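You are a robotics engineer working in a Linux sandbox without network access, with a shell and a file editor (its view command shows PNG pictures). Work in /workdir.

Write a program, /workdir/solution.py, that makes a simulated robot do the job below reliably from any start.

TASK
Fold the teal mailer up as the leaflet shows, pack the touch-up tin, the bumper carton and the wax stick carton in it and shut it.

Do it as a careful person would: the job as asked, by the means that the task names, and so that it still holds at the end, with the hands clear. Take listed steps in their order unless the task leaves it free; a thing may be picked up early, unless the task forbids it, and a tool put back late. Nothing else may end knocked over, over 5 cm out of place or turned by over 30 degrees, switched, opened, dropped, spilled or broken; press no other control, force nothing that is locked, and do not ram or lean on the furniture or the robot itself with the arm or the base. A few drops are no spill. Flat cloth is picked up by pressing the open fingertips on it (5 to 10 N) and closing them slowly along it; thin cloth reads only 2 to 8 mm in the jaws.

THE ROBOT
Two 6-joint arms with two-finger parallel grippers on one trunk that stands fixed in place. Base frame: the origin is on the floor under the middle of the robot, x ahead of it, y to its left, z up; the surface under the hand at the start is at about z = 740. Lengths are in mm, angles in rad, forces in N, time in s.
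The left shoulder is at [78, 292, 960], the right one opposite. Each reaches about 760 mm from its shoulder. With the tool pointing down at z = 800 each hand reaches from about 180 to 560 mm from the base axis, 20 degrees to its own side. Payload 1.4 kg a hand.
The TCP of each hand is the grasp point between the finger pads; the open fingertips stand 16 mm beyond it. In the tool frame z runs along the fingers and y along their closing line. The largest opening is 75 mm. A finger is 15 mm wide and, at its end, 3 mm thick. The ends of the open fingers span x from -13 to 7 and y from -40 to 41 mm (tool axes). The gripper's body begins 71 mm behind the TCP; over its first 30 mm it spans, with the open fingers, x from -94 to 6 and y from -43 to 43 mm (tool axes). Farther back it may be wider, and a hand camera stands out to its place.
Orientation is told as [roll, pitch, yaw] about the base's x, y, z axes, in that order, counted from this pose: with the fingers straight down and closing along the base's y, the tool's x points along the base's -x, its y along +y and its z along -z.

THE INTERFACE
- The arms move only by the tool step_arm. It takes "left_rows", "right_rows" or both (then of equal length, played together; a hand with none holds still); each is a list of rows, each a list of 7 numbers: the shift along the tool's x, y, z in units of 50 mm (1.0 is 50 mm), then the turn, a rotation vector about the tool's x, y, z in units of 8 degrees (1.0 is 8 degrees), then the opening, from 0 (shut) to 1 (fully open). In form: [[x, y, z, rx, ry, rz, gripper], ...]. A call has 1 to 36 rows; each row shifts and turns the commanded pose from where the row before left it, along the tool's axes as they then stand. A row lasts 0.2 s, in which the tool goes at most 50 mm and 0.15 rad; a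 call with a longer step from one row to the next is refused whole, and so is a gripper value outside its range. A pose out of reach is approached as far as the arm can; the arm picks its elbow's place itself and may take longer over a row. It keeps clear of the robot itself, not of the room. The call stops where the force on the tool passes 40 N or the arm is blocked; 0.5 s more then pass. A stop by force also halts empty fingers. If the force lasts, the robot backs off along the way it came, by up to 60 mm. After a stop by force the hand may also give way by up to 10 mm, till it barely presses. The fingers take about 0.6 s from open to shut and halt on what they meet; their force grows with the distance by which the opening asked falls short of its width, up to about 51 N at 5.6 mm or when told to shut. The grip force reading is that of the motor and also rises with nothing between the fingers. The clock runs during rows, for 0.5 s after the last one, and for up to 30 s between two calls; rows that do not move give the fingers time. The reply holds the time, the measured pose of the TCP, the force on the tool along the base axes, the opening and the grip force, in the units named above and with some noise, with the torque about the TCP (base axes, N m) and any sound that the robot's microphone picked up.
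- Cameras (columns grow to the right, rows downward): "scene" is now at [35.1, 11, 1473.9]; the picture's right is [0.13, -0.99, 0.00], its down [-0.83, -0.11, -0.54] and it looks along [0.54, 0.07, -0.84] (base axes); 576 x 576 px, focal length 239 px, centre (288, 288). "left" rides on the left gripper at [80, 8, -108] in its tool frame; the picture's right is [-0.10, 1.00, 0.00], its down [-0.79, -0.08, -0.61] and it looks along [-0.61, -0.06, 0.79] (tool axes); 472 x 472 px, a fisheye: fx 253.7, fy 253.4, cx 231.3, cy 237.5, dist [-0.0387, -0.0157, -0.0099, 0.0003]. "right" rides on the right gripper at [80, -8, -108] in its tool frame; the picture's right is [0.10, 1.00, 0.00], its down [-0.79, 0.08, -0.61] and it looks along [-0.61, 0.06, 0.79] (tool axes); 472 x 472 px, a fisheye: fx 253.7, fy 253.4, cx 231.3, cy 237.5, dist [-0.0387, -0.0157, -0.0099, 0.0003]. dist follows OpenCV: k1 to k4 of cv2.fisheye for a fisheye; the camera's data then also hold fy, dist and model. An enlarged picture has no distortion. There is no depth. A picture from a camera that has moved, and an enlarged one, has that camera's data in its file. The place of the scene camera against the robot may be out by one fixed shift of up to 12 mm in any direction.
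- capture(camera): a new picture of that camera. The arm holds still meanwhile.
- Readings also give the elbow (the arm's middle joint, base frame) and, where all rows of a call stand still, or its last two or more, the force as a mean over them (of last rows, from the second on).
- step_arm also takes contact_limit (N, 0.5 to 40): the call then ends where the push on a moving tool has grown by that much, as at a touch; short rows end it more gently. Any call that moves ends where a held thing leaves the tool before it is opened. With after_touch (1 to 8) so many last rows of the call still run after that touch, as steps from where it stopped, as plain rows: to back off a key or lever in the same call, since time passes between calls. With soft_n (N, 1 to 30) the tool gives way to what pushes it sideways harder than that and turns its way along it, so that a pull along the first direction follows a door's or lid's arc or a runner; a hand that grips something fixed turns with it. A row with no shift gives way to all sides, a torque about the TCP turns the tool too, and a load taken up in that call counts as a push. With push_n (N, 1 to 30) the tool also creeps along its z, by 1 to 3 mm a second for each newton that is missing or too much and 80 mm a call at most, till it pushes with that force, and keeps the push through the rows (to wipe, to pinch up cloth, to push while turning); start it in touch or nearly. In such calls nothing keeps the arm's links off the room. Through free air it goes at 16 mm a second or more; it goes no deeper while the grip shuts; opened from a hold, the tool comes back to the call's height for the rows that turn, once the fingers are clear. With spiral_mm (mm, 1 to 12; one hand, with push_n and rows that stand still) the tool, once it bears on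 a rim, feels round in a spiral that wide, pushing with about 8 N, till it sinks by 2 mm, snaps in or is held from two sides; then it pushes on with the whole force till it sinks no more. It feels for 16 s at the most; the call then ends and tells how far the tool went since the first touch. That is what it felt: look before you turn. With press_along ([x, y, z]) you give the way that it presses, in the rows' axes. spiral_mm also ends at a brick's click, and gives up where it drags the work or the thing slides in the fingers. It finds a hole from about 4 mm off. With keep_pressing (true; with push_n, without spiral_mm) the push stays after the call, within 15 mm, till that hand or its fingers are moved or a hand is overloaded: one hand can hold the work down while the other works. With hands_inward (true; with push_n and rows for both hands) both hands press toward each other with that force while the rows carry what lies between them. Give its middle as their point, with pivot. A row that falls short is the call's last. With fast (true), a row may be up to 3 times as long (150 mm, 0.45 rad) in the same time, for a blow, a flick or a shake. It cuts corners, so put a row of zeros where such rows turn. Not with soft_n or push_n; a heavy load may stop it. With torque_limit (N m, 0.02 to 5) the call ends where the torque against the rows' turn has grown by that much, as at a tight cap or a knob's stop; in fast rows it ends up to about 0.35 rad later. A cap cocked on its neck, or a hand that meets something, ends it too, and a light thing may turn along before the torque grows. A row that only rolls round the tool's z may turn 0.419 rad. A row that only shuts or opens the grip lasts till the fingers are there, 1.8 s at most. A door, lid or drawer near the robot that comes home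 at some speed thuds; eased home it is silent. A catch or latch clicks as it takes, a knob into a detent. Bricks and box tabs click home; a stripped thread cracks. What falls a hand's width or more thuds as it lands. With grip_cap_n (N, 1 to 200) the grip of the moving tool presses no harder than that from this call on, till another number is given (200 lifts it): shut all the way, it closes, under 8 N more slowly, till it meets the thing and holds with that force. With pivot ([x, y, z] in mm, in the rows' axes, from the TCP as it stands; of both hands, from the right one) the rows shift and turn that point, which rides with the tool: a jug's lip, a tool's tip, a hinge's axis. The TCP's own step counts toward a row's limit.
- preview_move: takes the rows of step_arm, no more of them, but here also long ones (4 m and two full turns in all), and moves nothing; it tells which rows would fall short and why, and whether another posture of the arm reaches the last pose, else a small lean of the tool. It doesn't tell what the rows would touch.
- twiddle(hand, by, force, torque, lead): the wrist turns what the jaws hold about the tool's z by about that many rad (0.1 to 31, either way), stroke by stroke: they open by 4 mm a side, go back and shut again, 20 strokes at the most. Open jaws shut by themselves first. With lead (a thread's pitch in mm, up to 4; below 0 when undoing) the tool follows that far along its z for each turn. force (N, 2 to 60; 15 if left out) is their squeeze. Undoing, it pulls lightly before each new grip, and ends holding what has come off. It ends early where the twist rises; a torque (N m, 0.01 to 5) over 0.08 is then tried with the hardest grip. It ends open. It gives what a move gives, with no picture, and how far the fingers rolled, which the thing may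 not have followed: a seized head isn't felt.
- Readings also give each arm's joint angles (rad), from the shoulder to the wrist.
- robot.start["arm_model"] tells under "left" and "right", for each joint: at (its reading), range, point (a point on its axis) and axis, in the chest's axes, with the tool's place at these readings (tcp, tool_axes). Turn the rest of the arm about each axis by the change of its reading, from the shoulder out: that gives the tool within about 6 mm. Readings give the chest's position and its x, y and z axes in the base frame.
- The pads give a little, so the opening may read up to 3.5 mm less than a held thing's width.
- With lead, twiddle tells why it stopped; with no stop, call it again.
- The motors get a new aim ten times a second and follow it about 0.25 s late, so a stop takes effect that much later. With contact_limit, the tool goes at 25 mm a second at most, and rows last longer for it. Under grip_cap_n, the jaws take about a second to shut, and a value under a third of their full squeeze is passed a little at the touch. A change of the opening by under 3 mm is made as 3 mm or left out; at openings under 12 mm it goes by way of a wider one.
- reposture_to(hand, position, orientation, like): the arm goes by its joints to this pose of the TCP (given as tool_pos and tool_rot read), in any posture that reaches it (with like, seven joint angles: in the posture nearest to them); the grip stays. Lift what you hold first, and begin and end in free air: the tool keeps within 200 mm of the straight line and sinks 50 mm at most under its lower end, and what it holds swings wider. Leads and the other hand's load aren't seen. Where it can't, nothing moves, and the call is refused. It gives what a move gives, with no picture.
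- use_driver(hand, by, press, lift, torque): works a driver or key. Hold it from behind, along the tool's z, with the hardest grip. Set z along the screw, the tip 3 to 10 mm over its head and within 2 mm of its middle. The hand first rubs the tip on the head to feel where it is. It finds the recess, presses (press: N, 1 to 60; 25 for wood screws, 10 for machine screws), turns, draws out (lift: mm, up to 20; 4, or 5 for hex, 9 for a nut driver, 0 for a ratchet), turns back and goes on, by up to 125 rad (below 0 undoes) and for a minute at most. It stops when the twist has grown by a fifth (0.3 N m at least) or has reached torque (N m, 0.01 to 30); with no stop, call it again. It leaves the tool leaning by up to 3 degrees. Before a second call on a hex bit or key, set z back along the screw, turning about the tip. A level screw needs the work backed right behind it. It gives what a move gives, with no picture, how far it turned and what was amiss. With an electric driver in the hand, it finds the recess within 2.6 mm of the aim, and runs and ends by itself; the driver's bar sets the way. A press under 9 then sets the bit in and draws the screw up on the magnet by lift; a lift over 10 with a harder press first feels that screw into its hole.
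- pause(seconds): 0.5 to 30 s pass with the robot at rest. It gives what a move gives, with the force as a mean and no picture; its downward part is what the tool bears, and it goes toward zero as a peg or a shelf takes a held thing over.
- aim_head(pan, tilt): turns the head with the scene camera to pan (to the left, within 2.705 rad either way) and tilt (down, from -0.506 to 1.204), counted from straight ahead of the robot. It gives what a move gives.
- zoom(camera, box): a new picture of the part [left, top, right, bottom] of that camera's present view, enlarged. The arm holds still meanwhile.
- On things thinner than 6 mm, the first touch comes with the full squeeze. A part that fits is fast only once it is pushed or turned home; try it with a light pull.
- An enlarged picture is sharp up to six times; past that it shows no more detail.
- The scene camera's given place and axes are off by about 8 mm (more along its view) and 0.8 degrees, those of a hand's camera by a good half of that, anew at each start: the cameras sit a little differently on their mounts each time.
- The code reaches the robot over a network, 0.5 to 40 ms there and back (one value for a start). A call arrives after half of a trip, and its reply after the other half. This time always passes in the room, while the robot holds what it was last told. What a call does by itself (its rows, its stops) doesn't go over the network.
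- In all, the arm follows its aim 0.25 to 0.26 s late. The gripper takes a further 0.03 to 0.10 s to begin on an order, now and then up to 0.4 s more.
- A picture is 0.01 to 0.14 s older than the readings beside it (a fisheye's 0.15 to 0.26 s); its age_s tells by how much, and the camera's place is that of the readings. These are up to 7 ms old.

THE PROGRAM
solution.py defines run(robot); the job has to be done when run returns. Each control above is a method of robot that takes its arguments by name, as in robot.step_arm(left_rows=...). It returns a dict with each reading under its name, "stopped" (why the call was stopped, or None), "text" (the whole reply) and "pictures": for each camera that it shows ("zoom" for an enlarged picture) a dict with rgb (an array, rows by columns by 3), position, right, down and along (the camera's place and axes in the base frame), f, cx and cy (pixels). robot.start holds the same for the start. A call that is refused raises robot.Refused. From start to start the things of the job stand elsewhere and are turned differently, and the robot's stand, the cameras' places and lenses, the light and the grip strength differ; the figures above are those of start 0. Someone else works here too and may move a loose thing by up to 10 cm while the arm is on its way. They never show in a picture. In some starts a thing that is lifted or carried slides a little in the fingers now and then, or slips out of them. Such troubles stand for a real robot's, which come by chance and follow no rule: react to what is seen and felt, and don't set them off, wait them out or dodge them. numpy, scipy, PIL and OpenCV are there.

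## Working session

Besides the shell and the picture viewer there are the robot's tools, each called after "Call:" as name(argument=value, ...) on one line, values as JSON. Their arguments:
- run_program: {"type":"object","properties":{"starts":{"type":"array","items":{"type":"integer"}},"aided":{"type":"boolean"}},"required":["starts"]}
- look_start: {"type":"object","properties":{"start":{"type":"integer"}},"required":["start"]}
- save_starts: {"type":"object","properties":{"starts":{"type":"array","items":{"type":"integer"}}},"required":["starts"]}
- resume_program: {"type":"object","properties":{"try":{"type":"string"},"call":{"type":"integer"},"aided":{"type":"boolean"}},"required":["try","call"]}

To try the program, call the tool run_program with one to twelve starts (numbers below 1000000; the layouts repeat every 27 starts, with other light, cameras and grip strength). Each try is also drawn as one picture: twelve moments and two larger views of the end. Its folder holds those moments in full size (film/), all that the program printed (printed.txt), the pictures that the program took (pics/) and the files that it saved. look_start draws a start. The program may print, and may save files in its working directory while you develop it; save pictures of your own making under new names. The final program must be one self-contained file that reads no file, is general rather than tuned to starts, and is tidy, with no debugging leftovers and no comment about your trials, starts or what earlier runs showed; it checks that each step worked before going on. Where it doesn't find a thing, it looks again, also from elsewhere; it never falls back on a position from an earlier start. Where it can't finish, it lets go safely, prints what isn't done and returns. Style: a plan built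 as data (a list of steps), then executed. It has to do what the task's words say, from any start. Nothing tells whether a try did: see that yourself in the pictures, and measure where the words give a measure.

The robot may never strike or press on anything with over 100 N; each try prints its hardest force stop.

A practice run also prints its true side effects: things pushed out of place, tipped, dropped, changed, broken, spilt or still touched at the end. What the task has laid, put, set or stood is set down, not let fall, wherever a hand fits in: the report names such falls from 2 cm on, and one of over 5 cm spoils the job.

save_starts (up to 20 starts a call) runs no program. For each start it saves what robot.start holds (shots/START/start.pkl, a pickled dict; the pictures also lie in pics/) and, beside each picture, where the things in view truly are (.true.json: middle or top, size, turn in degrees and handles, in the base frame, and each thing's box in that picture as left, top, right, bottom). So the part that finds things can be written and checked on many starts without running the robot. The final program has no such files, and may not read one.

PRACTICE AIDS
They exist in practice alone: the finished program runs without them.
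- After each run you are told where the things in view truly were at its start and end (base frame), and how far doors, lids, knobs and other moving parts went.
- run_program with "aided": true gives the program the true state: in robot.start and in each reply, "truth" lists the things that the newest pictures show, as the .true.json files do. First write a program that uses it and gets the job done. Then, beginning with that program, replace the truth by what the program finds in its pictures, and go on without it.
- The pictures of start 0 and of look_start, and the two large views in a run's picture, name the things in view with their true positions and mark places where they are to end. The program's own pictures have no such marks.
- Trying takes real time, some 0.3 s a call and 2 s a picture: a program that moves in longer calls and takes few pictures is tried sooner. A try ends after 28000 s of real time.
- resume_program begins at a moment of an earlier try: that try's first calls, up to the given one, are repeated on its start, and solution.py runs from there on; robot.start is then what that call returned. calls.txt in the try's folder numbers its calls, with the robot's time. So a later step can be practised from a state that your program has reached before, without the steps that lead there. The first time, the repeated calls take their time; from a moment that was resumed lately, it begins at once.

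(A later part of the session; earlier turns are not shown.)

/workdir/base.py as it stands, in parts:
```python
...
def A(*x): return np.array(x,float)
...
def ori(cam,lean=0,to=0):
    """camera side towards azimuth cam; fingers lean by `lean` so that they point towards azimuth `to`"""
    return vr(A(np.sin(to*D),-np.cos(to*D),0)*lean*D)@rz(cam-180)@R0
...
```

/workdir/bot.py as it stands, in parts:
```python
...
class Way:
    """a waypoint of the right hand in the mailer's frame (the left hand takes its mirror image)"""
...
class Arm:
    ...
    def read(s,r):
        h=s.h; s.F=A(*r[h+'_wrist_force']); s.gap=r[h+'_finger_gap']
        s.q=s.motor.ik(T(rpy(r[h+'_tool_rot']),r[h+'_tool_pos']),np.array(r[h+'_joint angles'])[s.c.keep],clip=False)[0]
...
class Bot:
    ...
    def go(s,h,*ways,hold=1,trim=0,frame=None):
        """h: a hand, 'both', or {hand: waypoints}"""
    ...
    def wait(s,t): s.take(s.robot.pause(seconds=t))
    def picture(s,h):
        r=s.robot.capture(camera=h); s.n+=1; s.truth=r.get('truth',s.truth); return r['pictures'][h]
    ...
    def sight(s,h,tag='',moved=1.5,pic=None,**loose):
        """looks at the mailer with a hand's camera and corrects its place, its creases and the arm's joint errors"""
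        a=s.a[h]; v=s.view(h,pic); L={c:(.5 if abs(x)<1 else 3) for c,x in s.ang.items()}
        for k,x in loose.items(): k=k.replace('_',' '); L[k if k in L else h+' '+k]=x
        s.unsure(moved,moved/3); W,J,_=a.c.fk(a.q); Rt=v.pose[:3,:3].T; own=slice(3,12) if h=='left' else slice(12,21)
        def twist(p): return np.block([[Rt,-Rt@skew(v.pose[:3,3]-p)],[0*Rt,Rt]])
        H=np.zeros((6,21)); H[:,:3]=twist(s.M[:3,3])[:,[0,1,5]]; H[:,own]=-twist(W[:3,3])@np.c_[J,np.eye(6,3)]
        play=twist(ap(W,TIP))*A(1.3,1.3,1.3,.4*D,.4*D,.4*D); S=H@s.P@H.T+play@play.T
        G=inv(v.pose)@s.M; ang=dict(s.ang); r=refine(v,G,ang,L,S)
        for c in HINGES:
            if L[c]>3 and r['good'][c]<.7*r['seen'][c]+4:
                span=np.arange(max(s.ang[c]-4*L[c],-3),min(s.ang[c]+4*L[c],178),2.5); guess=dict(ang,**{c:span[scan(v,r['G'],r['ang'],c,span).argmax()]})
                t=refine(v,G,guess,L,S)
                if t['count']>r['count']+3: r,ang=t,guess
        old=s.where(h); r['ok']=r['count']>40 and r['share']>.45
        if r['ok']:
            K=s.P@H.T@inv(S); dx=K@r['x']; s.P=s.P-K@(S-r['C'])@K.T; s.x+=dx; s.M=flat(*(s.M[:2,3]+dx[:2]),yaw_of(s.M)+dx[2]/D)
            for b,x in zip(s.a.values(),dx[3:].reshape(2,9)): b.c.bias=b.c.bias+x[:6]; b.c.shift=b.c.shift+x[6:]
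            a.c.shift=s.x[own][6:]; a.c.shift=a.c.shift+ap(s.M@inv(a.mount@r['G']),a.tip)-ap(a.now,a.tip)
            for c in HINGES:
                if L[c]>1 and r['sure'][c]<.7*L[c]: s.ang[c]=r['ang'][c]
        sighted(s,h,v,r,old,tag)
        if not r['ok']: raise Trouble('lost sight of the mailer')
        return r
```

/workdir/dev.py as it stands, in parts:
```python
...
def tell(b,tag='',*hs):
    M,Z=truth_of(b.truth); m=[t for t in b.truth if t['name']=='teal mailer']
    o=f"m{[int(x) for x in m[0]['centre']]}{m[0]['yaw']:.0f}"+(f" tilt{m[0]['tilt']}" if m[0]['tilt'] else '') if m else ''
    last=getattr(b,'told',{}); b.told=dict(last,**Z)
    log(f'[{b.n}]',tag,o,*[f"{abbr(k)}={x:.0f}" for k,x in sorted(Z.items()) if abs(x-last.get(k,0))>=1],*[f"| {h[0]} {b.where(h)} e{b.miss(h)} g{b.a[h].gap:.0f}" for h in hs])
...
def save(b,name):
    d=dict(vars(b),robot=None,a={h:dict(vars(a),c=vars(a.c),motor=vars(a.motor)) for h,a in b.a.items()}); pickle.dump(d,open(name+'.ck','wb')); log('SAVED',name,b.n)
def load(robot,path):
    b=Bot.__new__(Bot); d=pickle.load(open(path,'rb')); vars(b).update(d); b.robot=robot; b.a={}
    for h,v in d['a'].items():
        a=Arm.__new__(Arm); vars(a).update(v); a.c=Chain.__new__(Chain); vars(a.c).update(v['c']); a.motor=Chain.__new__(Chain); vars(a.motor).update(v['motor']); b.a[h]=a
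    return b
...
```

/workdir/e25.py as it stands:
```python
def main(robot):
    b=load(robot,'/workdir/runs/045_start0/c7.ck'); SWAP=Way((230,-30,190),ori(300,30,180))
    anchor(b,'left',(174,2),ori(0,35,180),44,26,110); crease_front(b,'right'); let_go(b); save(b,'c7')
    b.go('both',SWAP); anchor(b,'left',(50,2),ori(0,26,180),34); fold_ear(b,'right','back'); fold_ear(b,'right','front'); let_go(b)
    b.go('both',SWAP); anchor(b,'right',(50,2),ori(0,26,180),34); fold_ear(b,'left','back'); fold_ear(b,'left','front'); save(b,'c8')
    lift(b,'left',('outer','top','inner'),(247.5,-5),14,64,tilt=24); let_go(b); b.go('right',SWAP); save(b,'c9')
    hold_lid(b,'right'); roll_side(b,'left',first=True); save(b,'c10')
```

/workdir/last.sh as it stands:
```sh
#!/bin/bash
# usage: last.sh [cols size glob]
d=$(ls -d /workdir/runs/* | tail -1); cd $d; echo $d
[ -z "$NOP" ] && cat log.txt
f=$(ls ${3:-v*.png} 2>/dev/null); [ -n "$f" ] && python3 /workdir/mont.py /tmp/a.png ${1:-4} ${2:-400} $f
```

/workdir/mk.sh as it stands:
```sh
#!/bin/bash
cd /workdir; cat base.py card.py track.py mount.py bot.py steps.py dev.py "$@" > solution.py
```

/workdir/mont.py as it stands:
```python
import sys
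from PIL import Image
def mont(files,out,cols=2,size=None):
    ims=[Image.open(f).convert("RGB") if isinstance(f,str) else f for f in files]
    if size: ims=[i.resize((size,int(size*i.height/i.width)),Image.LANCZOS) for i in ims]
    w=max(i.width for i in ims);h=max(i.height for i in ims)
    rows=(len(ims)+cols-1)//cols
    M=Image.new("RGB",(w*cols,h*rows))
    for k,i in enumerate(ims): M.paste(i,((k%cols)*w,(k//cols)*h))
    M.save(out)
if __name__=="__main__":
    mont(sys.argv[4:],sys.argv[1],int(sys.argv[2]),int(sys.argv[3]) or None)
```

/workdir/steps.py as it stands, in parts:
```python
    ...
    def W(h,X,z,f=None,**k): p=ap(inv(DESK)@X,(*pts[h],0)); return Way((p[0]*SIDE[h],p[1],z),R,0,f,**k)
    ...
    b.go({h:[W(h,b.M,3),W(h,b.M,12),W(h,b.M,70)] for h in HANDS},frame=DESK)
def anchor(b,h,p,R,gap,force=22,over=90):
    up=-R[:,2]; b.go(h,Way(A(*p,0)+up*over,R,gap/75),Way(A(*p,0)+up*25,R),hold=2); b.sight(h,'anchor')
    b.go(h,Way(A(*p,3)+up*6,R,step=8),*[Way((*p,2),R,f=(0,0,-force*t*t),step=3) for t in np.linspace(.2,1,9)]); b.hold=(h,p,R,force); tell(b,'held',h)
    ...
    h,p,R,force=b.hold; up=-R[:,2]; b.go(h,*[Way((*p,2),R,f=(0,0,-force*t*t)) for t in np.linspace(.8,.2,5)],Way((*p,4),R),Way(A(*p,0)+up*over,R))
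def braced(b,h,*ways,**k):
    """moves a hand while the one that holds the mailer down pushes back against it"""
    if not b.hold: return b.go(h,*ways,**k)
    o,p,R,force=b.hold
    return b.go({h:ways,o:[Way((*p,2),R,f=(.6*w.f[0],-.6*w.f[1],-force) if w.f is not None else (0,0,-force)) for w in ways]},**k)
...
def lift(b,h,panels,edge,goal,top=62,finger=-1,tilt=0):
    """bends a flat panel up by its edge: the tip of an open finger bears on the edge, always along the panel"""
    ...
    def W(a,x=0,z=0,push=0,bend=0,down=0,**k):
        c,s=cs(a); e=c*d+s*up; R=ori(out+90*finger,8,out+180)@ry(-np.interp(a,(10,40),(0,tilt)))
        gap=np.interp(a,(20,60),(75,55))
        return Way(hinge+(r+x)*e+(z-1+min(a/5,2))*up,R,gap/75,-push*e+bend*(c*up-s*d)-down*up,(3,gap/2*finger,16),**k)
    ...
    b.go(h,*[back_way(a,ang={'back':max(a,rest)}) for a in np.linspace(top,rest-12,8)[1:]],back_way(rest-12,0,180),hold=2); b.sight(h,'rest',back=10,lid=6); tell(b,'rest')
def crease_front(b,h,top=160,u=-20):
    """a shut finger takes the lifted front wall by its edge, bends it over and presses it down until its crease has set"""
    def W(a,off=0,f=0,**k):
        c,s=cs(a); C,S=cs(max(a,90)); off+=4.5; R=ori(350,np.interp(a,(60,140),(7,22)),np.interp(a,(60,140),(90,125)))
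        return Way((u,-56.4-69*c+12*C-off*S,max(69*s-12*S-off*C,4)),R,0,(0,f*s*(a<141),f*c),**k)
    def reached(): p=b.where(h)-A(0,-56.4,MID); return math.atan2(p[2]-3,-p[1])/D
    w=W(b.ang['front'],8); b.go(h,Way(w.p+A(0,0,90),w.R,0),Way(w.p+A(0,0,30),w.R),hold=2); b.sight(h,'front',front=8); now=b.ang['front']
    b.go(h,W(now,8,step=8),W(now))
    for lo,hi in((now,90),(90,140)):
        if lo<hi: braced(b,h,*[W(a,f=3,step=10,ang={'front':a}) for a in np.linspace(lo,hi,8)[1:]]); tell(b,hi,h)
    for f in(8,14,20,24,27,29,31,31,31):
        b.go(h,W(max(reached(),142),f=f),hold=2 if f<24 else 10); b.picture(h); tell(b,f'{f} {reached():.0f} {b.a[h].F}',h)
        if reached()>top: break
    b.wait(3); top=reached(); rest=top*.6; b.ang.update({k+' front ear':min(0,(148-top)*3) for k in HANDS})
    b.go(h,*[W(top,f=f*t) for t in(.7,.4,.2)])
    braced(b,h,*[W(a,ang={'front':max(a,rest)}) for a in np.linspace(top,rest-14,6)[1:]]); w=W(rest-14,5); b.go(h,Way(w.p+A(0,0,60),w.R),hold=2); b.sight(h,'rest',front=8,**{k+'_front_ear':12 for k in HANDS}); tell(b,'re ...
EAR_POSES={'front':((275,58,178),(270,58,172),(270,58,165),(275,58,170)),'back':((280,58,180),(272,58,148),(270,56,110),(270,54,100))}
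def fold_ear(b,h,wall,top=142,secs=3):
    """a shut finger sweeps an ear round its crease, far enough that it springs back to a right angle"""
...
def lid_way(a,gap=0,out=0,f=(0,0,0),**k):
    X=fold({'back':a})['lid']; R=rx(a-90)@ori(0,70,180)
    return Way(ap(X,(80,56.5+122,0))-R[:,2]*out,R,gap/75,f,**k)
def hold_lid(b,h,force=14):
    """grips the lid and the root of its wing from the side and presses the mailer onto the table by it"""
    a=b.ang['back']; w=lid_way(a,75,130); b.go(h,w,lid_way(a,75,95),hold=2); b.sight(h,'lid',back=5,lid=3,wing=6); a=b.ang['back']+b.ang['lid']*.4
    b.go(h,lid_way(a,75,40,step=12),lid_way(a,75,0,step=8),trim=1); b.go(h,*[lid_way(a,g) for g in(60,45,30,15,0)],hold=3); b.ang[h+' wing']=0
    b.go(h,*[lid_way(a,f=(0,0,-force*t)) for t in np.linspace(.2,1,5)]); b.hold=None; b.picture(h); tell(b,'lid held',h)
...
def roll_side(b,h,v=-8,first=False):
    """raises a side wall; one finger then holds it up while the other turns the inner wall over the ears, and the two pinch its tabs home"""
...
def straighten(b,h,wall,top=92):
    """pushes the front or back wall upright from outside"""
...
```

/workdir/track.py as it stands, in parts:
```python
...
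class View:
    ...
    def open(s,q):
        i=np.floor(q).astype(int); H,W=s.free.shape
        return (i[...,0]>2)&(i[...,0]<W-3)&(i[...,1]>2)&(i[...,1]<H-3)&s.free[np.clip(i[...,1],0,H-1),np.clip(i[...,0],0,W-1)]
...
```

View /tmp/a.png

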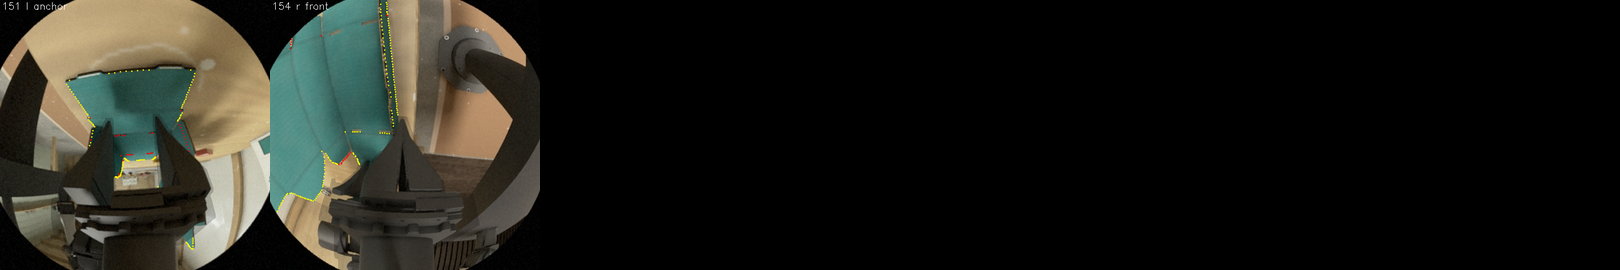

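```bash
cd /workdir; cat track.py mount.py
```

```text
NAMES=list(PANELS); HINGES=NAMES[1:]
def _line(n):
    while n!='base': yield n; n=PANELS[n][0]
MOVES=np.array([[h in _line(n) for h in HINGES] for n in NAMES])
def _rim(step=4):
    rows=[]; maps=[]
    for k,(n,(par,o,d,P)) in enumerate(PANELS.items()):
        P=np.array(P,float); m=np.zeros((620,620),np.uint8); cv2.fillPoly(m,[np.round((P+310)*8).astype(np.int32)],1,shift=3); maps.append(m)
        loops=[(P,1)]+[(np.array([(su*95,sv*18),(su*100,sv*18),(su*100,sv*42),(su*95,sv*42)],float),-1) for su in(1,-1) for sv in(1,-1) if n=='base']
        for Q,sg in loops:
            sg*=np.sign(np.sum(Q[:,0]*np.roll(Q[:,1],-1)-Q[:,1]*np.roll(Q[:,0],-1)))
            for a,b in zip(Q,np.roll(Q,-1,0)):
                L=np.linalg.norm(b-a)
                if L<6: continue
                t=(b-a)/L; c=max(1,int((L-3)/step))
                for s in (np.arange(c)+.5)/c*(L-3)+1.5:
                    p=a+t*s
                    if n.endswith('inner') and abs(p[0])>246 and 16<abs(p[1])<44: continue
                    rows.append([k,*p,0,sg*t[1],-sg*t[0],0])
    rows=np.array(rows); return rows[:,0].astype(int),rows[:,1:4],rows[:,4:],np.array(maps)
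RIM_K,RIM_P,RIM_N,RASTER=_rim()
def hits(X,P):
    """for rays from the camera through the points P: the share of the way at which each panel is met (inf: missed)"""
    Y=inv(X); o=Y[:,None,:3,3]; d=np.einsum('kij,nj->kni',Y[:,:3,:3],P); t=-o[...,2]/(d[...,2]+1e-12)
    uv=np.clip(o[...,:2]+t[...,None]*d[...,:2]+310.5,0,619).astype(int)
    return np.where((RASTER[np.arange(len(X))[:,None],uv[...,1],uv[...,0]]>0)&(t>0),t,np.inf)
class View:
    def __init__(s,pic,hulls=(),own=(),pose=None):
        s.cam=Cam(pic); s.pose=T(s.cam.R,s.cam.p) if pose is None else pose; s.rgb=pic['rgb']
        x=cv2.GaussianBlur(s.rgb.astype(np.float32),(0,0),0.7); s.chroma=x[...,1]-x[...,0]; s.hue=s.chroma/(x[...,1]+x[...,0]+10)
        s.teal=np.clip((s.hue-.05)/.2,0,1); m=np.ones(s.hue.shape,np.uint8)
        if s.cam.k is not None: m[:]=0; cv2.circle(m,tuple(int(c) for c in s.cam.c),int(s.cam.f[0]*1.02),1,-1)
        grey=((s.hue>-.09)&(s.hue<.14)|(x.max(2)<14)).astype(np.uint8); grey=cv2.morphologyEx(grey,cv2.MORPH_OPEN,np.ones((5,5)))
        robot=grey&cv2.dilate(s.cover(hulls),np.ones((25,25)))|s.cover(own)
        s.free=(m>0)&(cv2.dilate(robot,np.ones((7,7)))==0)
    def cover(s,hulls):
        m=np.zeros(s.hue.shape,np.uint8)
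        for V in hulls:
            V=ap(inv(s.pose),V); V=np.vstack([V,(V[:,None]+V[None]).reshape(-1,3)/2]); V=V[V[:,2]>15]
            if len(V)>2: cv2.fillConvexPoly(m,cv2.convexHull(np.clip(s.cam.pix(V),-3000,3000).astype(np.int32)),1)
        return m
    def at(s,img,q,fill=0): return map_coordinates(img,[q[...,1]-.5,q[...,0]-.5],order=1,cval=fill)
    def open(s,q):
        i=np.floor(q).astype(int); H,W=s.free.shape
        return (i[...,0]>2)&(i[...,0]<W-3)&(i[...,1]>2)&(i[...,1]<H-3)&s.free[np.clip(i[...,1],0,H-1),np.clip(i[...,0],0,W-1)]
    def rim(s,G,ang,keep=None):
        """the edge points of the card that should show: index, place in the camera, pixel, outward normal in the picture, whether card lies beyond"""
        X=G@np.array(list(fold(ang).values())); i=np.arange(len(RIM_K)) if keep is None else np.nonzero(keep)[0]; Y=X[RIM_K[i]]
        side=-np.sign(np.sum(Y[:,:3,2]*Y[:,:3,3],1))
        P=np.einsum('nij,nj->ni',Y[:,:3,:3],RIM_P[i])+Y[:,:3,3]+Y[:,:3,2]*side[:,None]*MID; N=np.einsum('nij,nj->ni',Y[:,:3,:3],RIM_N[i])
        q=s.cam.pix(P); t=s.cam.pix(P+np.cross(Y[:,:3,2],N)*.1)-q; n=np.c_[t[:,1],-t[:,0]]; n/=np.linalg.norm(n,axis=1)[:,None]+1e-12
        n*=np.sign(np.sum(n*(s.cam.pix(P+N*.1)-q),1))[:,None]
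        dist=np.linalg.norm(P,axis=1); H=hits(X,P); H[RIM_K[i],np.arange(len(i))]=np.inf
        ok=((1-H.min(0))*dist<2)&(P[:,2]>.3*dist)
        facing=-np.sum(N*P,1)/dist; step=N+P/dist[:,None]*facing[:,None]; step/=np.linalg.norm(step,axis=1)[:,None]+1e-9
        behind=hits(X,P+step*(dist*3.5/s.cam.f[0])[:,None]).min(0)<np.inf
        ok&=~behind|(CUT[i]&(facing*2*MID*s.cam.f[0]/dist>1.2))
        return i[ok],P[ok],q[ok],n[ok],behind[ok],X
    def contrast(s,q,n,w=2.5):
        a=s.at(s.chroma,q-n*w); b=s.at(s.chroma,q+n*w)
        return np.clip((a-b)/(np.abs(a)+6),0,1)*s.at(s.teal,q-n*w)
    def score(s,G,ang,keep=None,slack=(0,)):
        i,P,q,n,_,_=s.rim(G,ang,keep); o=s.open(q)
        return np.max([s.contrast(q+n*d,n) for d in slack],0)[o].sum(),o.sum()
    def match(s,q,n,w):
        d=np.arange(-w-2.5,w+2.51,.5); S=q[:,None]+d[None,:,None]*n[:,None]; g=s.at(s.chroma,S); t=s.at(s.teal,S); j=np.arange(5,len(d)-5)
        drop=np.clip((g[:,j-4]-g[:,j+4])/(np.abs(g[:,j-4])+6),0,1)*t[:,j-5]*s.open(S[:,j]); slope=g[:,j-1]-g[:,j+1]
        peak=(slope>=g[:,j-2]-g[:,j])&(slope>=g[:,j]-g[:,j+2])&(slope>1)
        c=drop*peak*(drop>.3)*(1-.5*np.abs(d[j])/w); k=j[c.argmax(1)]; r=np.arange(len(q))
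        shift=(g[r,k]-(g[r,k-4]+g[r,k+4])/2)/np.maximum(g[r,k-1]-g[r,k+1],1e-3)
        return d[k]+np.clip(shift,-1,1),c.max(1)>0
def _cut():
    c=np.ones(len(RIM_K),bool); out=np.round(RIM_P[:,:2]+RIM_N[:,:2]*1.6+310).astype(int); slot=(RIM_K==0)&(np.abs(RIM_P[:,0])<101)&(np.abs(RIM_P[:,1])<45)
    return slot|~RASTER[:,out[:,1],out[:,0]].any(0)
CUT=_cut()
def refine(v,G,ang,loose,S,widths=(20,12,8,5,3,3)):
    """G: the mailer in the camera, S: its covariance; loose: how many degrees each crease may differ from ang"""
    a0=np.array([ang.get(h,0) for h in HINGES],float); a=a0.copy(); m=len(a); x=np.zeros(m+6)
    prior=block_diag(np.diag([1/(loose.get(h,.01)*D)**2 for h in HINGES]),inv(S))
    for w in widths:
        i,P,q,n,behind,X=v.rim(G,dict(zip(HINGES,a))); seen=np.bincount(RIM_K[i[v.open(q)]],minlength=len(NAMES))
        r,ok=v.match(q,n,w); i,P,q,n,r=i[ok],P[ok],q[ok],n[ok],r[ok]
        g=np.stack([np.sum((v.cam.pix(P+e*.1)-q)*n,1)/.1 for e in np.eye(3)],1); J=np.zeros((len(i),len(x))); J[:,m:]=np.c_[g,np.cross(P,g)]
        for j,h in enumerate(HINGES):
            _,o,e,_=PANELS[h]; J[:,j]=MOVES[RIM_K[i],j]*(np.cross(P-ap(X[j+1],(*o,0)),g)@(X[j+1][:3,:3]@A(e[1],-e[0],0)))
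        dx=np.zeros(len(x))
        for it in range(5):
            wt=1/(1+((r-J@dx)/max(w/4,.8)/(2 if it==0 else 1))**2)**(1 if w>4 else 2)/max(w/2,1.5)**2
            H=J.T@(J*wt[:,None])+prior; dx=np.linalg.solve(H,J.T@(wt*r)-prior@x)
        x+=dx; a=a0+x[:m]/D; G=T(vr(dx[m+3:]),dx[m:m+3])@G
    good=np.abs(r-J@dx)<1.3; C=inv(H)
    return dict(G=G,x=x[m:],C=C[m:,m:],ang=dict(zip(HINGES,a)),sure=dict(zip(HINGES,np.sqrt(np.diag(C))/D)),seen=dict(zip(NAMES,seen)),
        good=dict(zip(NAMES,np.bincount(RIM_K[i[good]],minlength=len(NAMES)))),share=good.sum()/max(seen.sum(),1),count=good.sum())
def scan(v,G,ang,h,angles):
    keep=MOVES[RIM_K,HINGES.index(h)]; S=np.array([v.score(G,dict(ang,**{h:a}),keep,(-2,0,2)) for a in angles])
    return S[:,0]-.35*S[:,1]
TIP_OUTLINES={-1:[(-19,27),(-2.2,1.3),(0,0),(2.4,1.5),(6.7,17),(7.2,40)],1:[(0,40),(-2.9,8),(-2.3,1.5),(0,0),(2.3,1.3),(22,28.5)]}
TIP_APEX=(5.3,39,14.6)
def nominal_mount(h):
    s=-SIDE[h]; return T(Rot.from_matrix(np.array([[-.097*s,.995,0],[-.787,-.077*s,-.612],[-.609,-.06*s,.791]]).T).as_matrix(),(80,8*s,-108))
def find_mount(h,pic,E):
    """the hand camera's place in the tool frame, from where the open fingertips show"""
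    c=Cam(pic); g=np.log(cv2.GaussianBlur(pic['rgb'][...,1].astype(np.float32),(0,0),.6)+10); s=1 if h=='left' else -1; tips=[]; seen=[]; worst=9
    for m in(-1,1):
        O=np.array(TIP_OUTLINES[m*s],float)*(s,1); P=[];N=[]
        for a,b in zip(O,O[1:]):
            L=np.linalg.norm(b-a); k=int(min(L/2+3,10)); P+=list(a+(b-a)*((np.arange(k)+.5)/k)[:,None]); N+=[A(b[1]-a[1],a[0]-b[0])/L*s]*k
        P=np.array(P); N=np.array(N); tip=A(*TIP_APEX)*(1,m,1); q=c.pix(ap(inv(E),tip))
        for span,step in((20,1),(1,.1)):
            d=np.arange(-span,span+.01,step); Q=q+np.stack(np.meshgrid(d,d),-1).reshape(-1,2); S=Q[:,None]+P-.5
            e=np.clip(map_coordinates(g,(S+N).T[::-1],order=1)-map_coordinates(g,(S-N).T[::-1],order=1),-.2,.9).mean(0); q=Q[e.argmax()]
        tips.append(tip); seen.append(q); worst=min(worst,e.max())
    f=least_squares(lambda t:(c.pix(ap(inv(T(p=t)@E),tips))-seen).ravel(),np.zeros(3))
    return T(p=f.x)@E,worst,np.abs(f.fun).max()
```

```bash
cd /workdir; sed -i 's/max(s.ang\[c\]-4\*L\[c\],-3)/max(s.ang[c]-4*L[c],-3 if s.ang[c]>=0 else -70)/' bot.py
python3 - <<'E'
s=open('/workdir/steps.py').read()
i=s.index("    for f in(8,14,20,24,27,29,31,31,31):"); j=s.index("    braced(b,h,*[W(a,ang={'front':max(a,rest)})")
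s=s[:i]+'''    b.go(h,*[W(a,f=f) for a,f in zip(np.linspace(141,150,12),np.linspace(4,27,12))],hold=10); tell(b,f'{reached():.0f}',h)
    for f in(29,30,32,34):
        b.go(h,W(152,f=f),hold=12); b.picture(h); tell(b,f'{f} {reached():.0f} {b.a[h].F}',h)
        if reached()>165: break
    b.wait(3); rest=96; b.ang.update({k+' front ear':-42 for k in HANDS})
    b.go(h,*[W(152,f=f*t) for t in(.8,.6,.4,.2)])
'''+s[j:]
s=s.replace("def crease_front(b,h,top=160,u=-20):","def crease_front(b,h,top=152,u=-20):").replace("w=lid_way(a,75,130); b.go(h,w,lid_way(a,75,95),hold=2)","b.go(h,lid_way(max(a,78),75,125),lid_way(max(a,74),75,90),hold=2)")
open('/workdir/steps.py','w').write(s)
E
./mk.sh e25.py
```

```text
(no output)
```

Call:
resume_program(try="045_start0", call=149, aided=true)

```text
start 0: the program ran to its end; ended at 321 s after 45 calls; force stops 0; side effects: kit box is still touched; picture: runs/063_start0/film.png
truly, at the start (base frame, mm): teal mailer middle [440.0, 57.0, 741.0], turned -71.0 degrees; touch-up tin middle [645.0, 437.0, 751.0], turned 155.0 degrees; teal mailer inside top [444.0, 58.0, 743.0], turned -71.0 degrees; bumper carton middle [640.0, -152.0, 750.0], turned 142.0 degrees; wax stick carton middle [466.0, -243.0, 749.0], turned 179.0 degrees; teal mailer right front ear middle [397.0, -91.0, 741.0], turned to -0.0 degrees (shut 90.0, open 0.0); teal mailer front wall middle [355.0, 26.0, 741.0], turned to 0.0 degrees (shut 90.0, open 0.0); teal mailer left front ear middle [314.0, 145.0, 741.0], turned to -0.0 degrees (shut 90.0, open 0.0); teal mailer right outer wall middle [486.0, -74.0, 741.0], turned to -0.0 degrees (shut 90.0, open 0.0); teal mailer right wall top middle [498.0, -109.0, 741.0], turned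 to 0.0 degrees (shut 90.0, open 0.0); teal mailer left wall top middle [382.0, 222.0, 741.0], turned to 0.0 degrees (shut 90.0, open 0.0); teal mailer left outer wall middle [394.0, 187.0, 741.0], turned to -0.0 degrees (shut 90.0, open 0.0); teal mailer left inner wall middle [369.0, 258.0, 741.0], turned to 0.0 degrees (shut 90.0, open 0.0); teal mailer right inner wall middle [511.0, -144.0, 741.0], turned to 0.0 degrees (shut 90.0, open 0.0); teal mailer left back ear middle [483.0, 204.0, 741.0], turned to 0.0 degrees (shut 90.0, open 0.0); teal mailer right back ear middle [566.0, -32.0, 741.0], turned to 0.0 degrees (shut 90.0, open 0.0)
truly, at the end (base frame, mm): teal mailer middle [413.0, 13.0, 741.0], turned -70.0 degrees; bumper carton middle [640.0, -152.0, 750.0], turned 142.0 degrees; wax stick carton middle [550.0, -247.0, 749.0], turned 151.0 degrees; teal mailer front wall middle [363.0, -4.0, 776.0], turned to 95.9 degrees (shut 90.0, open 0.0); teal mailer back wall middle [478.0, 36.0, 774.0], turned to 69.9 degrees (shut 90.0, open 0.0); teal mailer left outer wall middle [367.0, 143.0, 742.0], turned to 0.4 degrees (shut 90.0, open 0.0); teal mailer right front ear middle [405.0, -122.0, 775.0], turned to -1.4 degrees (shut 90.0, open 0.0); teal mailer left front ear middle [308.0, 102.0, 776.0], turned to -40.7 degrees (shut 90.0, open 0.0); teal mailer left back ear middle [437.0, 155.0, 772.0], turned to -4.6 degrees (shut 90.0, open 0.0); teal mailer left wall top middle [354.0, 179.0, 742.0], turned to -1.2 degrees (shut 90.0, open 0.0); teal mailer right wall top middle [472.0, -152.0, 742.0], turned to 1.0 degrees (shut 90.0, open 0.0); teal mailer right inner wall middle [485.0, -187.0, 742.0], turned to 0.3 degrees (shut 90.0, open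 0.0); teal mailer right outer wall middle [460.0, -117.0, 741.0], turned to 0.0 degrees (shut 90.0, open 0.0); teal mailer lid middle [503.0, 46.0, 859.0], turned to 3.7 degrees (shut 90.0, open 0.0); teal mailer left lid wing middle [464.0, 156.0, 859.0], turned to 0.0 degrees (shut 90.0, open 0.0); teal mailer left inner wall middle [342.0, 214.0, 742.0], turned to 1.1 degrees (shut 90.0, open 0.0)
truly, parts that move: teal mailer right front ear turns from 90 (shut) to 0 (open) degrees: -0 at the start, -76.5 to 11.2 on the way, -1.4 at the end; teal mailer front wall turns from 90 (shut) to 0 (open) degrees: 0 at the start, 0 to 162.2 on the way, 95.9 at the end; teal mailer left front ear turns from 90 (shut) to 0 (open) degrees: -0 at the start, -76.5 to -0 on the way, -40.7 at the end; teal mailer right outer wall turns from 90 (shut) to 0 (open) degrees: -0 at the start, -0.7 to 0.1 on the way, 0 at the end; teal mailer right wall top turns from 90 (shut) to 0 (open) degrees: 0 at the start, 0 to 1 on the way, 1 at the end; teal mailer left wall top turns from 90 (shut) to 0 (open) degrees: 0 at the start, -1.3 to 0 on the way, -1.2 at the end; teal mailer left outer wall turns from 90 (shut) to 0 (open) degrees: -0 at the start, -0.2 to 0.4 on the way, 0.4 at the end; teal mailer left inner wall turns from 90 (shut) to 0 (open) degrees: 0 at the start, 0 to 1.5 on the way, 1.1 at the end
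```

```bash
cd /workdir; ./last.sh 6 270
```

```text
/workdir/runs/063_start0
[151] see l anchor 154 0.8 [ 2.4 -1.2  0.6] lbe:0/-5
[152] held m[390, -6, 742]-85 | l [181.5  -4.8  -2.3] e[ 7.5 -6.8 -4.3] g44
[154] see r front 155 0.9 [-0.3 -3.6 -0.2] lbe:0/-5
[156] 90 m[390, -6, 742]-85 front=99 | r [-17.8 -51.9  58.2] e[2.2 9.  1.2] g0
[157] 140 m[390, -6, 742]-85 front=137 | r [-17.3 -16.6  41.2] e[ 2.7 -1.   1.1] g0
[158] 154 m[390, -6, 741]-85 front=150 lfe=-31 rfe=-31 | r [-16.7 -12.9  25.3] e[ 3.3 -3.6 -7.1] g0
[160] 29 166 [-0.5  0.2 20. ] m[390, -6, 741]-85 front=160 lfe=-65 rfe=-65 | r [-15.3 -11.1  15.6] e[  4.7  -2.9 -15.2] g0
[165] see r rest 195 0.72 [ 1.6  1.7 -0.1] lbe:0/-5
[165] rest m[390, -6, 742]-85 front=96 lfe=-41 rfe=-41
SAVED c7 166
[169] see l anchor 123 0.81 [ 2.6 -1.9 -1.9] lbe:0/-5 rbe:0/-5
[170] held m[390, -6, 741]-85 back=77 | l [54.6  1.6 -0.1] e[ 4.6 -0.4 -2.1] g35
UNREACH right 3 [ -4.7  67.8  55.9  70.   31.6 -24.4]
[172] see r ear 255 0.89 [0.3 1.  3.1] lbe:0/-5
[172] over m[390, -6, 741]-85 | r [186.3  78.3  57.4] e[-4.7 -2.8 -0.3] g0
[175] 50.0 m[390, -6, 741]-85 rbe=45 | r [132.8  39.9  33.2] e[ 4.3  1.4 -2.3] g0
[177] 90 m[390, -6, 741]-85 | r [108.7  30.3  35.1] e[ 3.4 -1.  -2.2] g0
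[179] 142 m[390, -6, 741]-85 back=68 | r [72.1 32.8 35.8] e[ 1.9 -1.3 -0.8] g0
[182] see r rest 288 0.84 [-2.3 -1.5  2.7] lbe:0/-5
[182] rest m[390, -6, 741]-85 rbe=76
[184] see r ear 205 0.82 [1.8 2.1 0.8] lbe:0/-5
[184] over m[390, -6, 741]-85 | r [ 165.3 -101.6   59.2] e[-0.7 -0.9  1.2] g0
[187] 9.605900486536818 m[390, -6, 741]-85 front=103 rfe=9 | r [143.9 -57.8  29.6] e[ 0.8 -5.7  6.6] g0
[189] 90 m[405, 6, 742]-76 back=69 front=104 | r [117.  -22.7  21.8] e[11.6 -1.5  2.3] g0
[191] 142 m[413, 13, 742]-70 front=103 | r [ 81.9 -23.   15.5] e[11.7  1.1 -4.3] g0
[194] see r rest 58 0.16 [0. 0. 0.] back:68/70 rfe:81/-1 lbe:0/-5
TROUBLE lost sight of the mailer
```

View /tmp/a.png

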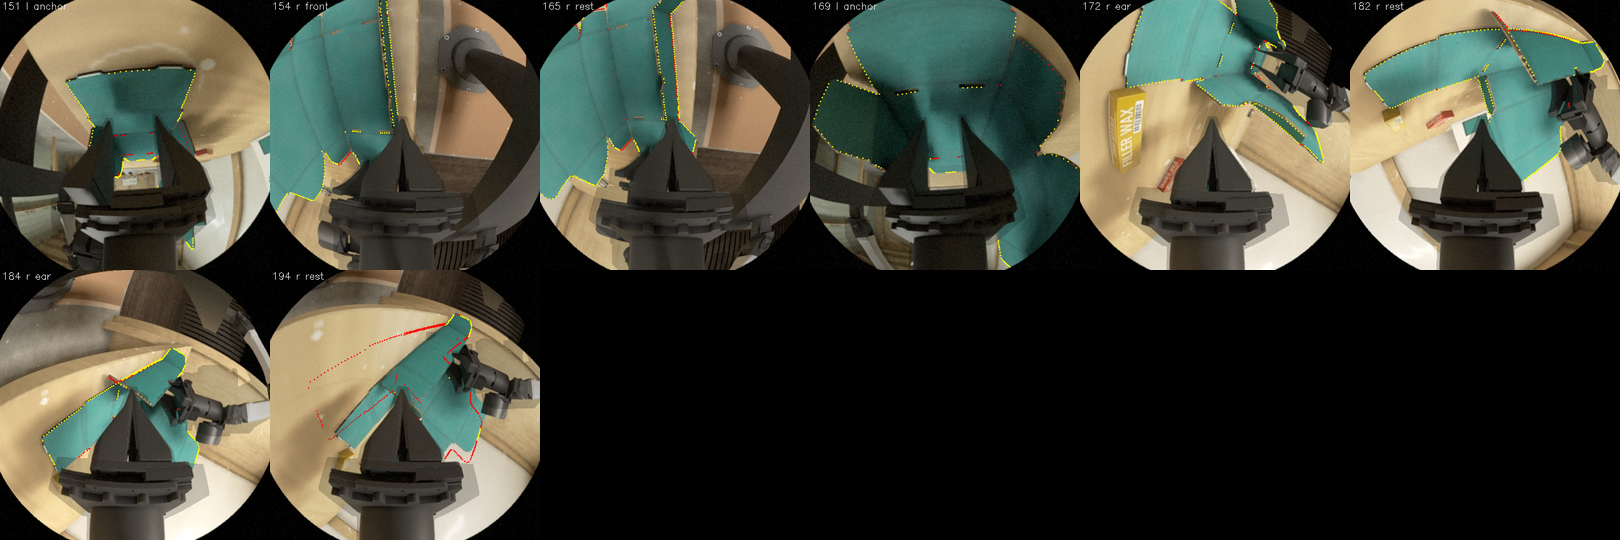

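```bash
cd /workdir; python3 - <<'E'
s=open('/workdir/steps.py').read()
i=s.index('def anchor'); j=s.index('def braced')
s=s[:i]+'''def anchor(b,h,p,R,gap,force=22,over=90,spread=0):
    """presses the mailer onto the table with the fingertips; spreading them props its front wall up from inside"""
    up=-R[:,2]; b.go(h,Way(A(*p,0)+up*over,R,gap/75),Way(A(*p,0)+up*25,R),hold=2); b.sight(h,'anchor'); b.go(h,Way(A(*p,3)+up*6,R,step=8),hold=0)
    if spread: p=A(*p)-A(0,7); b.go(h,Way((*p,8),R,spread/75,step=2),hold=2,trim=1); b.ang['front']=min(b.ang['front'],84)
    b.go(h,*[Way((*p,2),R,f=(0,0,-force*t*t),step=3) for t in np.linspace(.2,1,9)]); b.hold=(h,p,R,force); b.gap=gap; tell(b,'held',h)
def let_go(b,over=90):
    h,p,R,force=b.hold; up=-R[:,2]; b.go(h,*[Way((*p,2),R,f=(0,0,-force*t*t)) for t in np.linspace(.8,.2,5)],Way((*p,6),R),Way((*p,10),R,getattr(b,'gap',44)/75,step=2),Way(A(*p,0)+up*over,R)); b.hold=None
'''+s[j:]
open('/workdir/steps.py','w').write(s)
E
cat > e25.py <<'E'
def main(robot):
    b=load(robot,'/workdir/runs/063_start0/c7.ck'); SWAP=Way((230,-30,190),ori(300,30,180))
    b.go('both',SWAP); anchor(b,'left',(50,2),ori(0,26,180),30,spread=68); fold_ear(b,'right','back'); fold_ear(b,'right','front'); let_go(b)
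    b.go('both',SWAP); anchor(b,'right',(50,2),ori(0,26,180),30,spread=68); fold_ear(b,'left','back'); fold_ear(b,'left','front'); save(b,'c8')
    lift(b,'left',('outer','top','inner'),(247.5,-5),14,64,tilt=24); let_go(b); b.go('right',SWAP); save(b,'c9')
    hold_lid(b,'right'); straighten(b,'left','front'); roll_side(b,'left',first=True); save(b,'c10')
E
./mk.sh e25.py
```

```text
(no output)
```

Call:
resume_program(try="063_start0", call=166, aided=true)

```text
start 0: the program ran to its end; ended at 426 s after 99 calls; force stops 0; side effects: kit box lid is still touched; kit box right dust is still touched; picture: runs/064_start0/film.png
truly, at the start (base frame, mm): teal mailer middle [440.0, 57.0, 741.0], turned -71.0 degrees; touch-up tin middle [645.0, 437.0, 751.0], turned 155.0 degrees; teal mailer inside top [444.0, 58.0, 743.0], turned -71.0 degrees; bumper carton middle [640.0, -152.0, 750.0], turned 142.0 degrees; wax stick carton middle [466.0, -243.0, 749.0], turned 179.0 degrees; teal mailer right front ear middle [397.0, -91.0, 741.0], turned to -0.0 degrees (shut 90.0, open 0.0); teal mailer front wall middle [355.0, 26.0, 741.0], turned to 0.0 degrees (shut 90.0, open 0.0); teal mailer left front ear middle [314.0, 145.0, 741.0], turned to -0.0 degrees (shut 90.0, open 0.0); teal mailer right outer wall middle [486.0, -74.0, 741.0], turned to -0.0 degrees (shut 90.0, open 0.0); teal mailer right wall top middle [498.0, -109.0, 741.0], turned to 0.0 degrees (shut 90.0, open 0.0); teal mailer left wall top middle [382.0, 222.0, 741.0], turned to 0.0 degrees (shut 90.0, open 0.0); teal mailer left outer wall middle [394.0, 187.0, 741.0], turned to -0.0 degrees (shut 90.0, open 0.0); teal mailer left inner wall middle [369.0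, 258.0, 741.0], turned to 0.0 degrees (shut 90.0, open 0.0); teal mailer right inner wall middle [511.0, -144.0, 741.0], turned to 0.0 degrees (shut 90.0, open 0.0); teal mailer left back ear middle [483.0, 204.0, 741.0], turned to 0.0 degrees (shut 90.0, open 0.0); teal mailer right back ear middle [566.0, -32.0, 741.0], turned to 0.0 degrees (shut 90.0, open 0.0)
truly, at the end (base frame, mm): teal mailer middle [365.0, -13.0, 749.0], turned -85.0 degrees; touch-up tin middle [645.0, 437.0, 751.0], turned 155.0 degrees; teal mailer inside top [369.0, -13.0, 750.0], turned -85.0 degrees; bumper carton middle [640.0, -152.0, 750.0], turned 142.0 degrees; wax stick carton middle [500.0, -250.0, 749.0], turned 178.0 degrees; teal mailer right lid wing middle [498.0, -120.0, 842.0], turned to 4.4 degrees (shut 90.0, open 0.0); teal mailer left front ear middle [280.0, 98.0, 789.0], turned to -42.9 degrees (shut 90.0, open 0.0); teal mailer lid middle [490.0, -2.0, 842.0], turned to 20.8 degrees (shut 90.0, open 0.0); teal mailer right back ear middle [435.0, -114.0, 782.0], turned to 75.9 degrees (shut 90.0, open 0.0); teal mailer left wall top middle [350.0, 162.0, 751.0], turned to -0.5 degrees (shut 90.0, open 0.0); teal mailer left outer wall middle [353.0, 124.0, 750.0], turned to 1.3 degrees (shut 90.0, open 0.0); teal mailer left inner wall middle [349.0, 196.0, 765.0], turned to 24.8 degrees (shut 90.0, open 0.0); teal mailer tuck flap middle [523.0, 1.0, 921.0], turned to 0.0 degrees (shut 90.0, open 0.0); teal mailer back wall middle [444.0, -6.0, 766.0], turned to 53.9 degrees (shut 90.0, open 0.0); teal mailer left back ear middle [417.0, 97.0, 782.0], turned to 76.9 degrees (shut 90.0, open 0.0); teal mailer front wall middle [307.0, -18.0, 791.0], turned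 to 79.1 degrees (shut 90.0, open 0.0)
truly, parts that move: teal mailer right front ear turns from 90 (shut) to 0 (open) degrees: -0 at the start, -76.5 to 138.1 on the way, 78.4 at the end; teal mailer front wall turns from 90 (shut) to 0 (open) degrees: 0 at the start, 0 to 162.2 on the way, 79.1 at the end; teal mailer left front ear turns from 90 (shut) to 0 (open) degrees: -0 at the start, -76.5 to -0 on the way, -42.9 at the end; teal mailer right outer wall turns from 90 (shut) to 0 (open) degrees: -0 at the start, -0 to 1.5 on the way, 1.5 at the end; teal mailer right wall top turns from 90 (shut) to 0 (open) degrees: 0 at the start, 0 to 0.4 on the way, 0.3 at the end; teal mailer left wall top turns from 90 (shut) to 0 (open) degrees: 0 at the start, -1.3 to 14.8 on the way, -0.5 at the end; teal mailer left outer wall turns from 90 (shut) to 0 (open) degrees: -0 at the start, -0.2 to 1.3 on the way, 1.3 at the end; teal mailer left inner wall turns from 90 (shut) to 0 (open) degrees: 0 at the start, 0 to 52.8 on the way, 24.8 at the end
```

```bash
cd /workdir; ./last.sh 6 270
```

```text
/workdir/runs/064_start0
[169] see l anchor 118 0.82 [ 2.5 -1.5 -1.9] lbe:0/-5 rbe:0/-5
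[173] held m[386, -6, 741]-84 back=77 front=86 | l [ 54.3 -10.3  -1.6] e[ 4.3 -5.3 -3.6] g68
UNREACH right 3 [ -4.7  67.8  56.   70.   31.6 -24.4]
[175] see r ear 244 0.95 [1.9 1.7 2.6] lbe:0/-5
[175] over m[386, -6, 741]-84 | r [187.7  80.6  57.6] e[-4.8 -1.3  0.5] g0
[178] 50.0 m[386, -6, 741]-84 back=78 rbe=46 | r [132.6  38.4  35.3] e[4.2 0.2 0. ] g0
[180] 90 m[386, -6, 741]-84 | r [108.6  30.5  36. ] e[ 3.3 -0.5 -1.1] g0
[182] 142 m[386, -6, 741]-84 back=68 | r [72.1 31.9 34.8] e[ 1.9 -2.  -1.6] g0
[185] see r rest 289 0.83 [-3.1 -1.   3.5] lbe:0/-5
[185] rest m[386, -6, 741]-84 rbe=76
[187] see r ear 200 0.82 [1.6 2.6 0.4] lbe:0/-5
[187] over m[386, -6, 741]-84 | r [ 164.9 -105.7   50.5] e[-0.7 -1.6  0.8] g0
[190] 9.414737909533955 m[386, -6, 741]-84 rfe=22 | r [143.3 -54.8  27. ] e[0.2 1.2 3.6] g0
[192] 90 m[386, -6, 741]-84 rfe=82 | r [106.9 -25.7  24.5] e[ 1.6 -0.9 -0.8] g0
[194] 142 m[386, -6, 741]-84 rfe=138 | r [ 70.4 -24.7  25.6] e[0.2 3.  0.5] g0
[197] see r rest 280 0.87 [-1.3 -2.2 -0.4] rfe:81/79 lbe:0/-5
[197] rest m[386, -6, 741]-84 rfe=79
[201] see r anchor 153 0.78 [ 3.4  2.2 -1.2] lbe:0/-5
[204] held m[385, -6, 741]-85 front=84 | r [53.8 -9.5 -0.2] e[ 3.8 -4.5 -2.2] g68
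[206] see l ear 222 0.93 [ 0.8 -1.4  1.6]
[206] over m[385, -6, 741]-85 | l [189.7  79.1  51.8] e[-1.8 -2.9 -0.7] g0
[209] 50.0 m[385, -6, 741]-85 back=75 lbe=44 | l [132.4  44.   33.9] e[ 4.  0. -4.] g0
[211] 90 m[385, -6, 741]-85 lbe=83 | l [108.7  35.9  38.4] e[ 3.4 -1.3 -2.3] g0
[213] 142 m[385, -6, 741]-85 back=66 | l [73.5 38.7 39.2] e[ 3.3 -1.1 -0.4] g0
[216] see l rest 206 0.82 [-2.8 -2.7  0.2]
[216] rest m[385, -6, 741]-85 lbe=77
!! 217  left hand out of reach, approa:row 9 (row 9: the arm would meet the robot's body; short by 12.0 mm and 0.017 rad)
[218] see l ear 182 0.85 [7.  7.4 1. ] front:86/84 lfe:-43/-41
[218] over m[385, -6, 741]-85 | l [223.  -99.8  80.7] e[-0.  0.  0.] g0
!! 219  left hand out of reach, approa:row 1 (row 1: the arm would meet the robot's body; short by 12.0 mm and 0.017 rad)
!! 220  left hand out of reach, approa:row 1 (row 1: the arm would meet the robot's body; short by 8.0 mm and 0.017 rad)
[221] 9.899279483280658 m[385, -6, 741]-85 | l [ 222.  -100.1   80.4] e[-0.  0.  0.] g0
!! 222  left hand out of reach, approa:row 1 (row 1: the arm would meet the robot's body; short by 8.0 mm and 0.017 rad)
[223] 90 m[385, -6, 741]-85 | l [ 222.  -100.    80.3] e[-0.  0.  0.] g0
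!! 224  left hand out of reach, approa:row 2 (row 2: the arm would meet the robot's body; short by 6.0 mm and 0.0 rad)
[225] 142 m[385, -6, 741]-85 | l [213.8 -96.1  77.5] e[-0.  0.  0.] g0
!! 227  left hand out of reach, approa:row 1 (row 1: the arm would meet the robot's body; short by 9.0 mm and 0.0 rad)
[228] see l rest 173 0.83 [-4.8 -3.9  0. ] lfe:81/-41
[228] rest m[385, -6, 741]-85
SAVED c8 228
[231] see l lift 107 0.65 [-3.  -2.4  0.1] lfe:81/-41
[231] bend 0 m[385, -6, 741]-85
[233] in m[385, -6, 741]-85 | l [241.5  -5.8   1. ] e[-6.  -0.8  1.9] g75
[236] 21 m[385, -6, 741]-85 li=10 lt=10 | l [237.4  -5.2  28. ] e[-5.2 -0.2  1.3] g75
[238] 43 m[385, -6, 741]-85 li=24 lt=15 | l [226.8  -5.5  47.4] e[-2.1 -0.5 -1.3] g65
[240] 64 m[385, -6, 741]-85 li=50 lt=11 | l [208.4  -5.4  63.7] e[ 0.4 -0.4 -0.5] g55
[244] see l lift 132 0.61 [-0.   1.3 -0.7] lfe:81/-41
[244] bend 28 m[385, -6, 741]-85 li=25 lt=-1
SAVED c9 247
UNREACH right 7 [ -1.5  56.3  56.8  85.   20.6 -92.4]
[249] see r lid 216 0.82 [-3.   4.4 -0.6] lfe:81/-41
UNREACH right 3 [  8.1  64.7  50.2  77.3  17.4 -76.6]
[254] lid held m[378, -5, 750]-85 tilt9 lid=12 rw=4 | r [ 81.9 109.2 104.3] e[ 1.9  5.1 -9.4] g2
[256] see l wall 126 0.5 [ 1.2 -7.9 -1.6] rw:0/4 lfe:81/-41 lid:4/13 li:31/25 back:63/66
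[263] pushed m[366, -13, 750]-85 tilt9 back=56 front=89 lfe=-43 lid=20 | l [ 90.8 -65.6  50.3] e[ 0.8  0.5 -0. ] g0
[265] see l rest 99 0.36 [0. 0. 0.] rw:0/4 lfe:81/-43 lid:4/21 lo:-1/1 li:31/25 back:63/54 front:82/79
TROUBLE lost sight of the mailer
```

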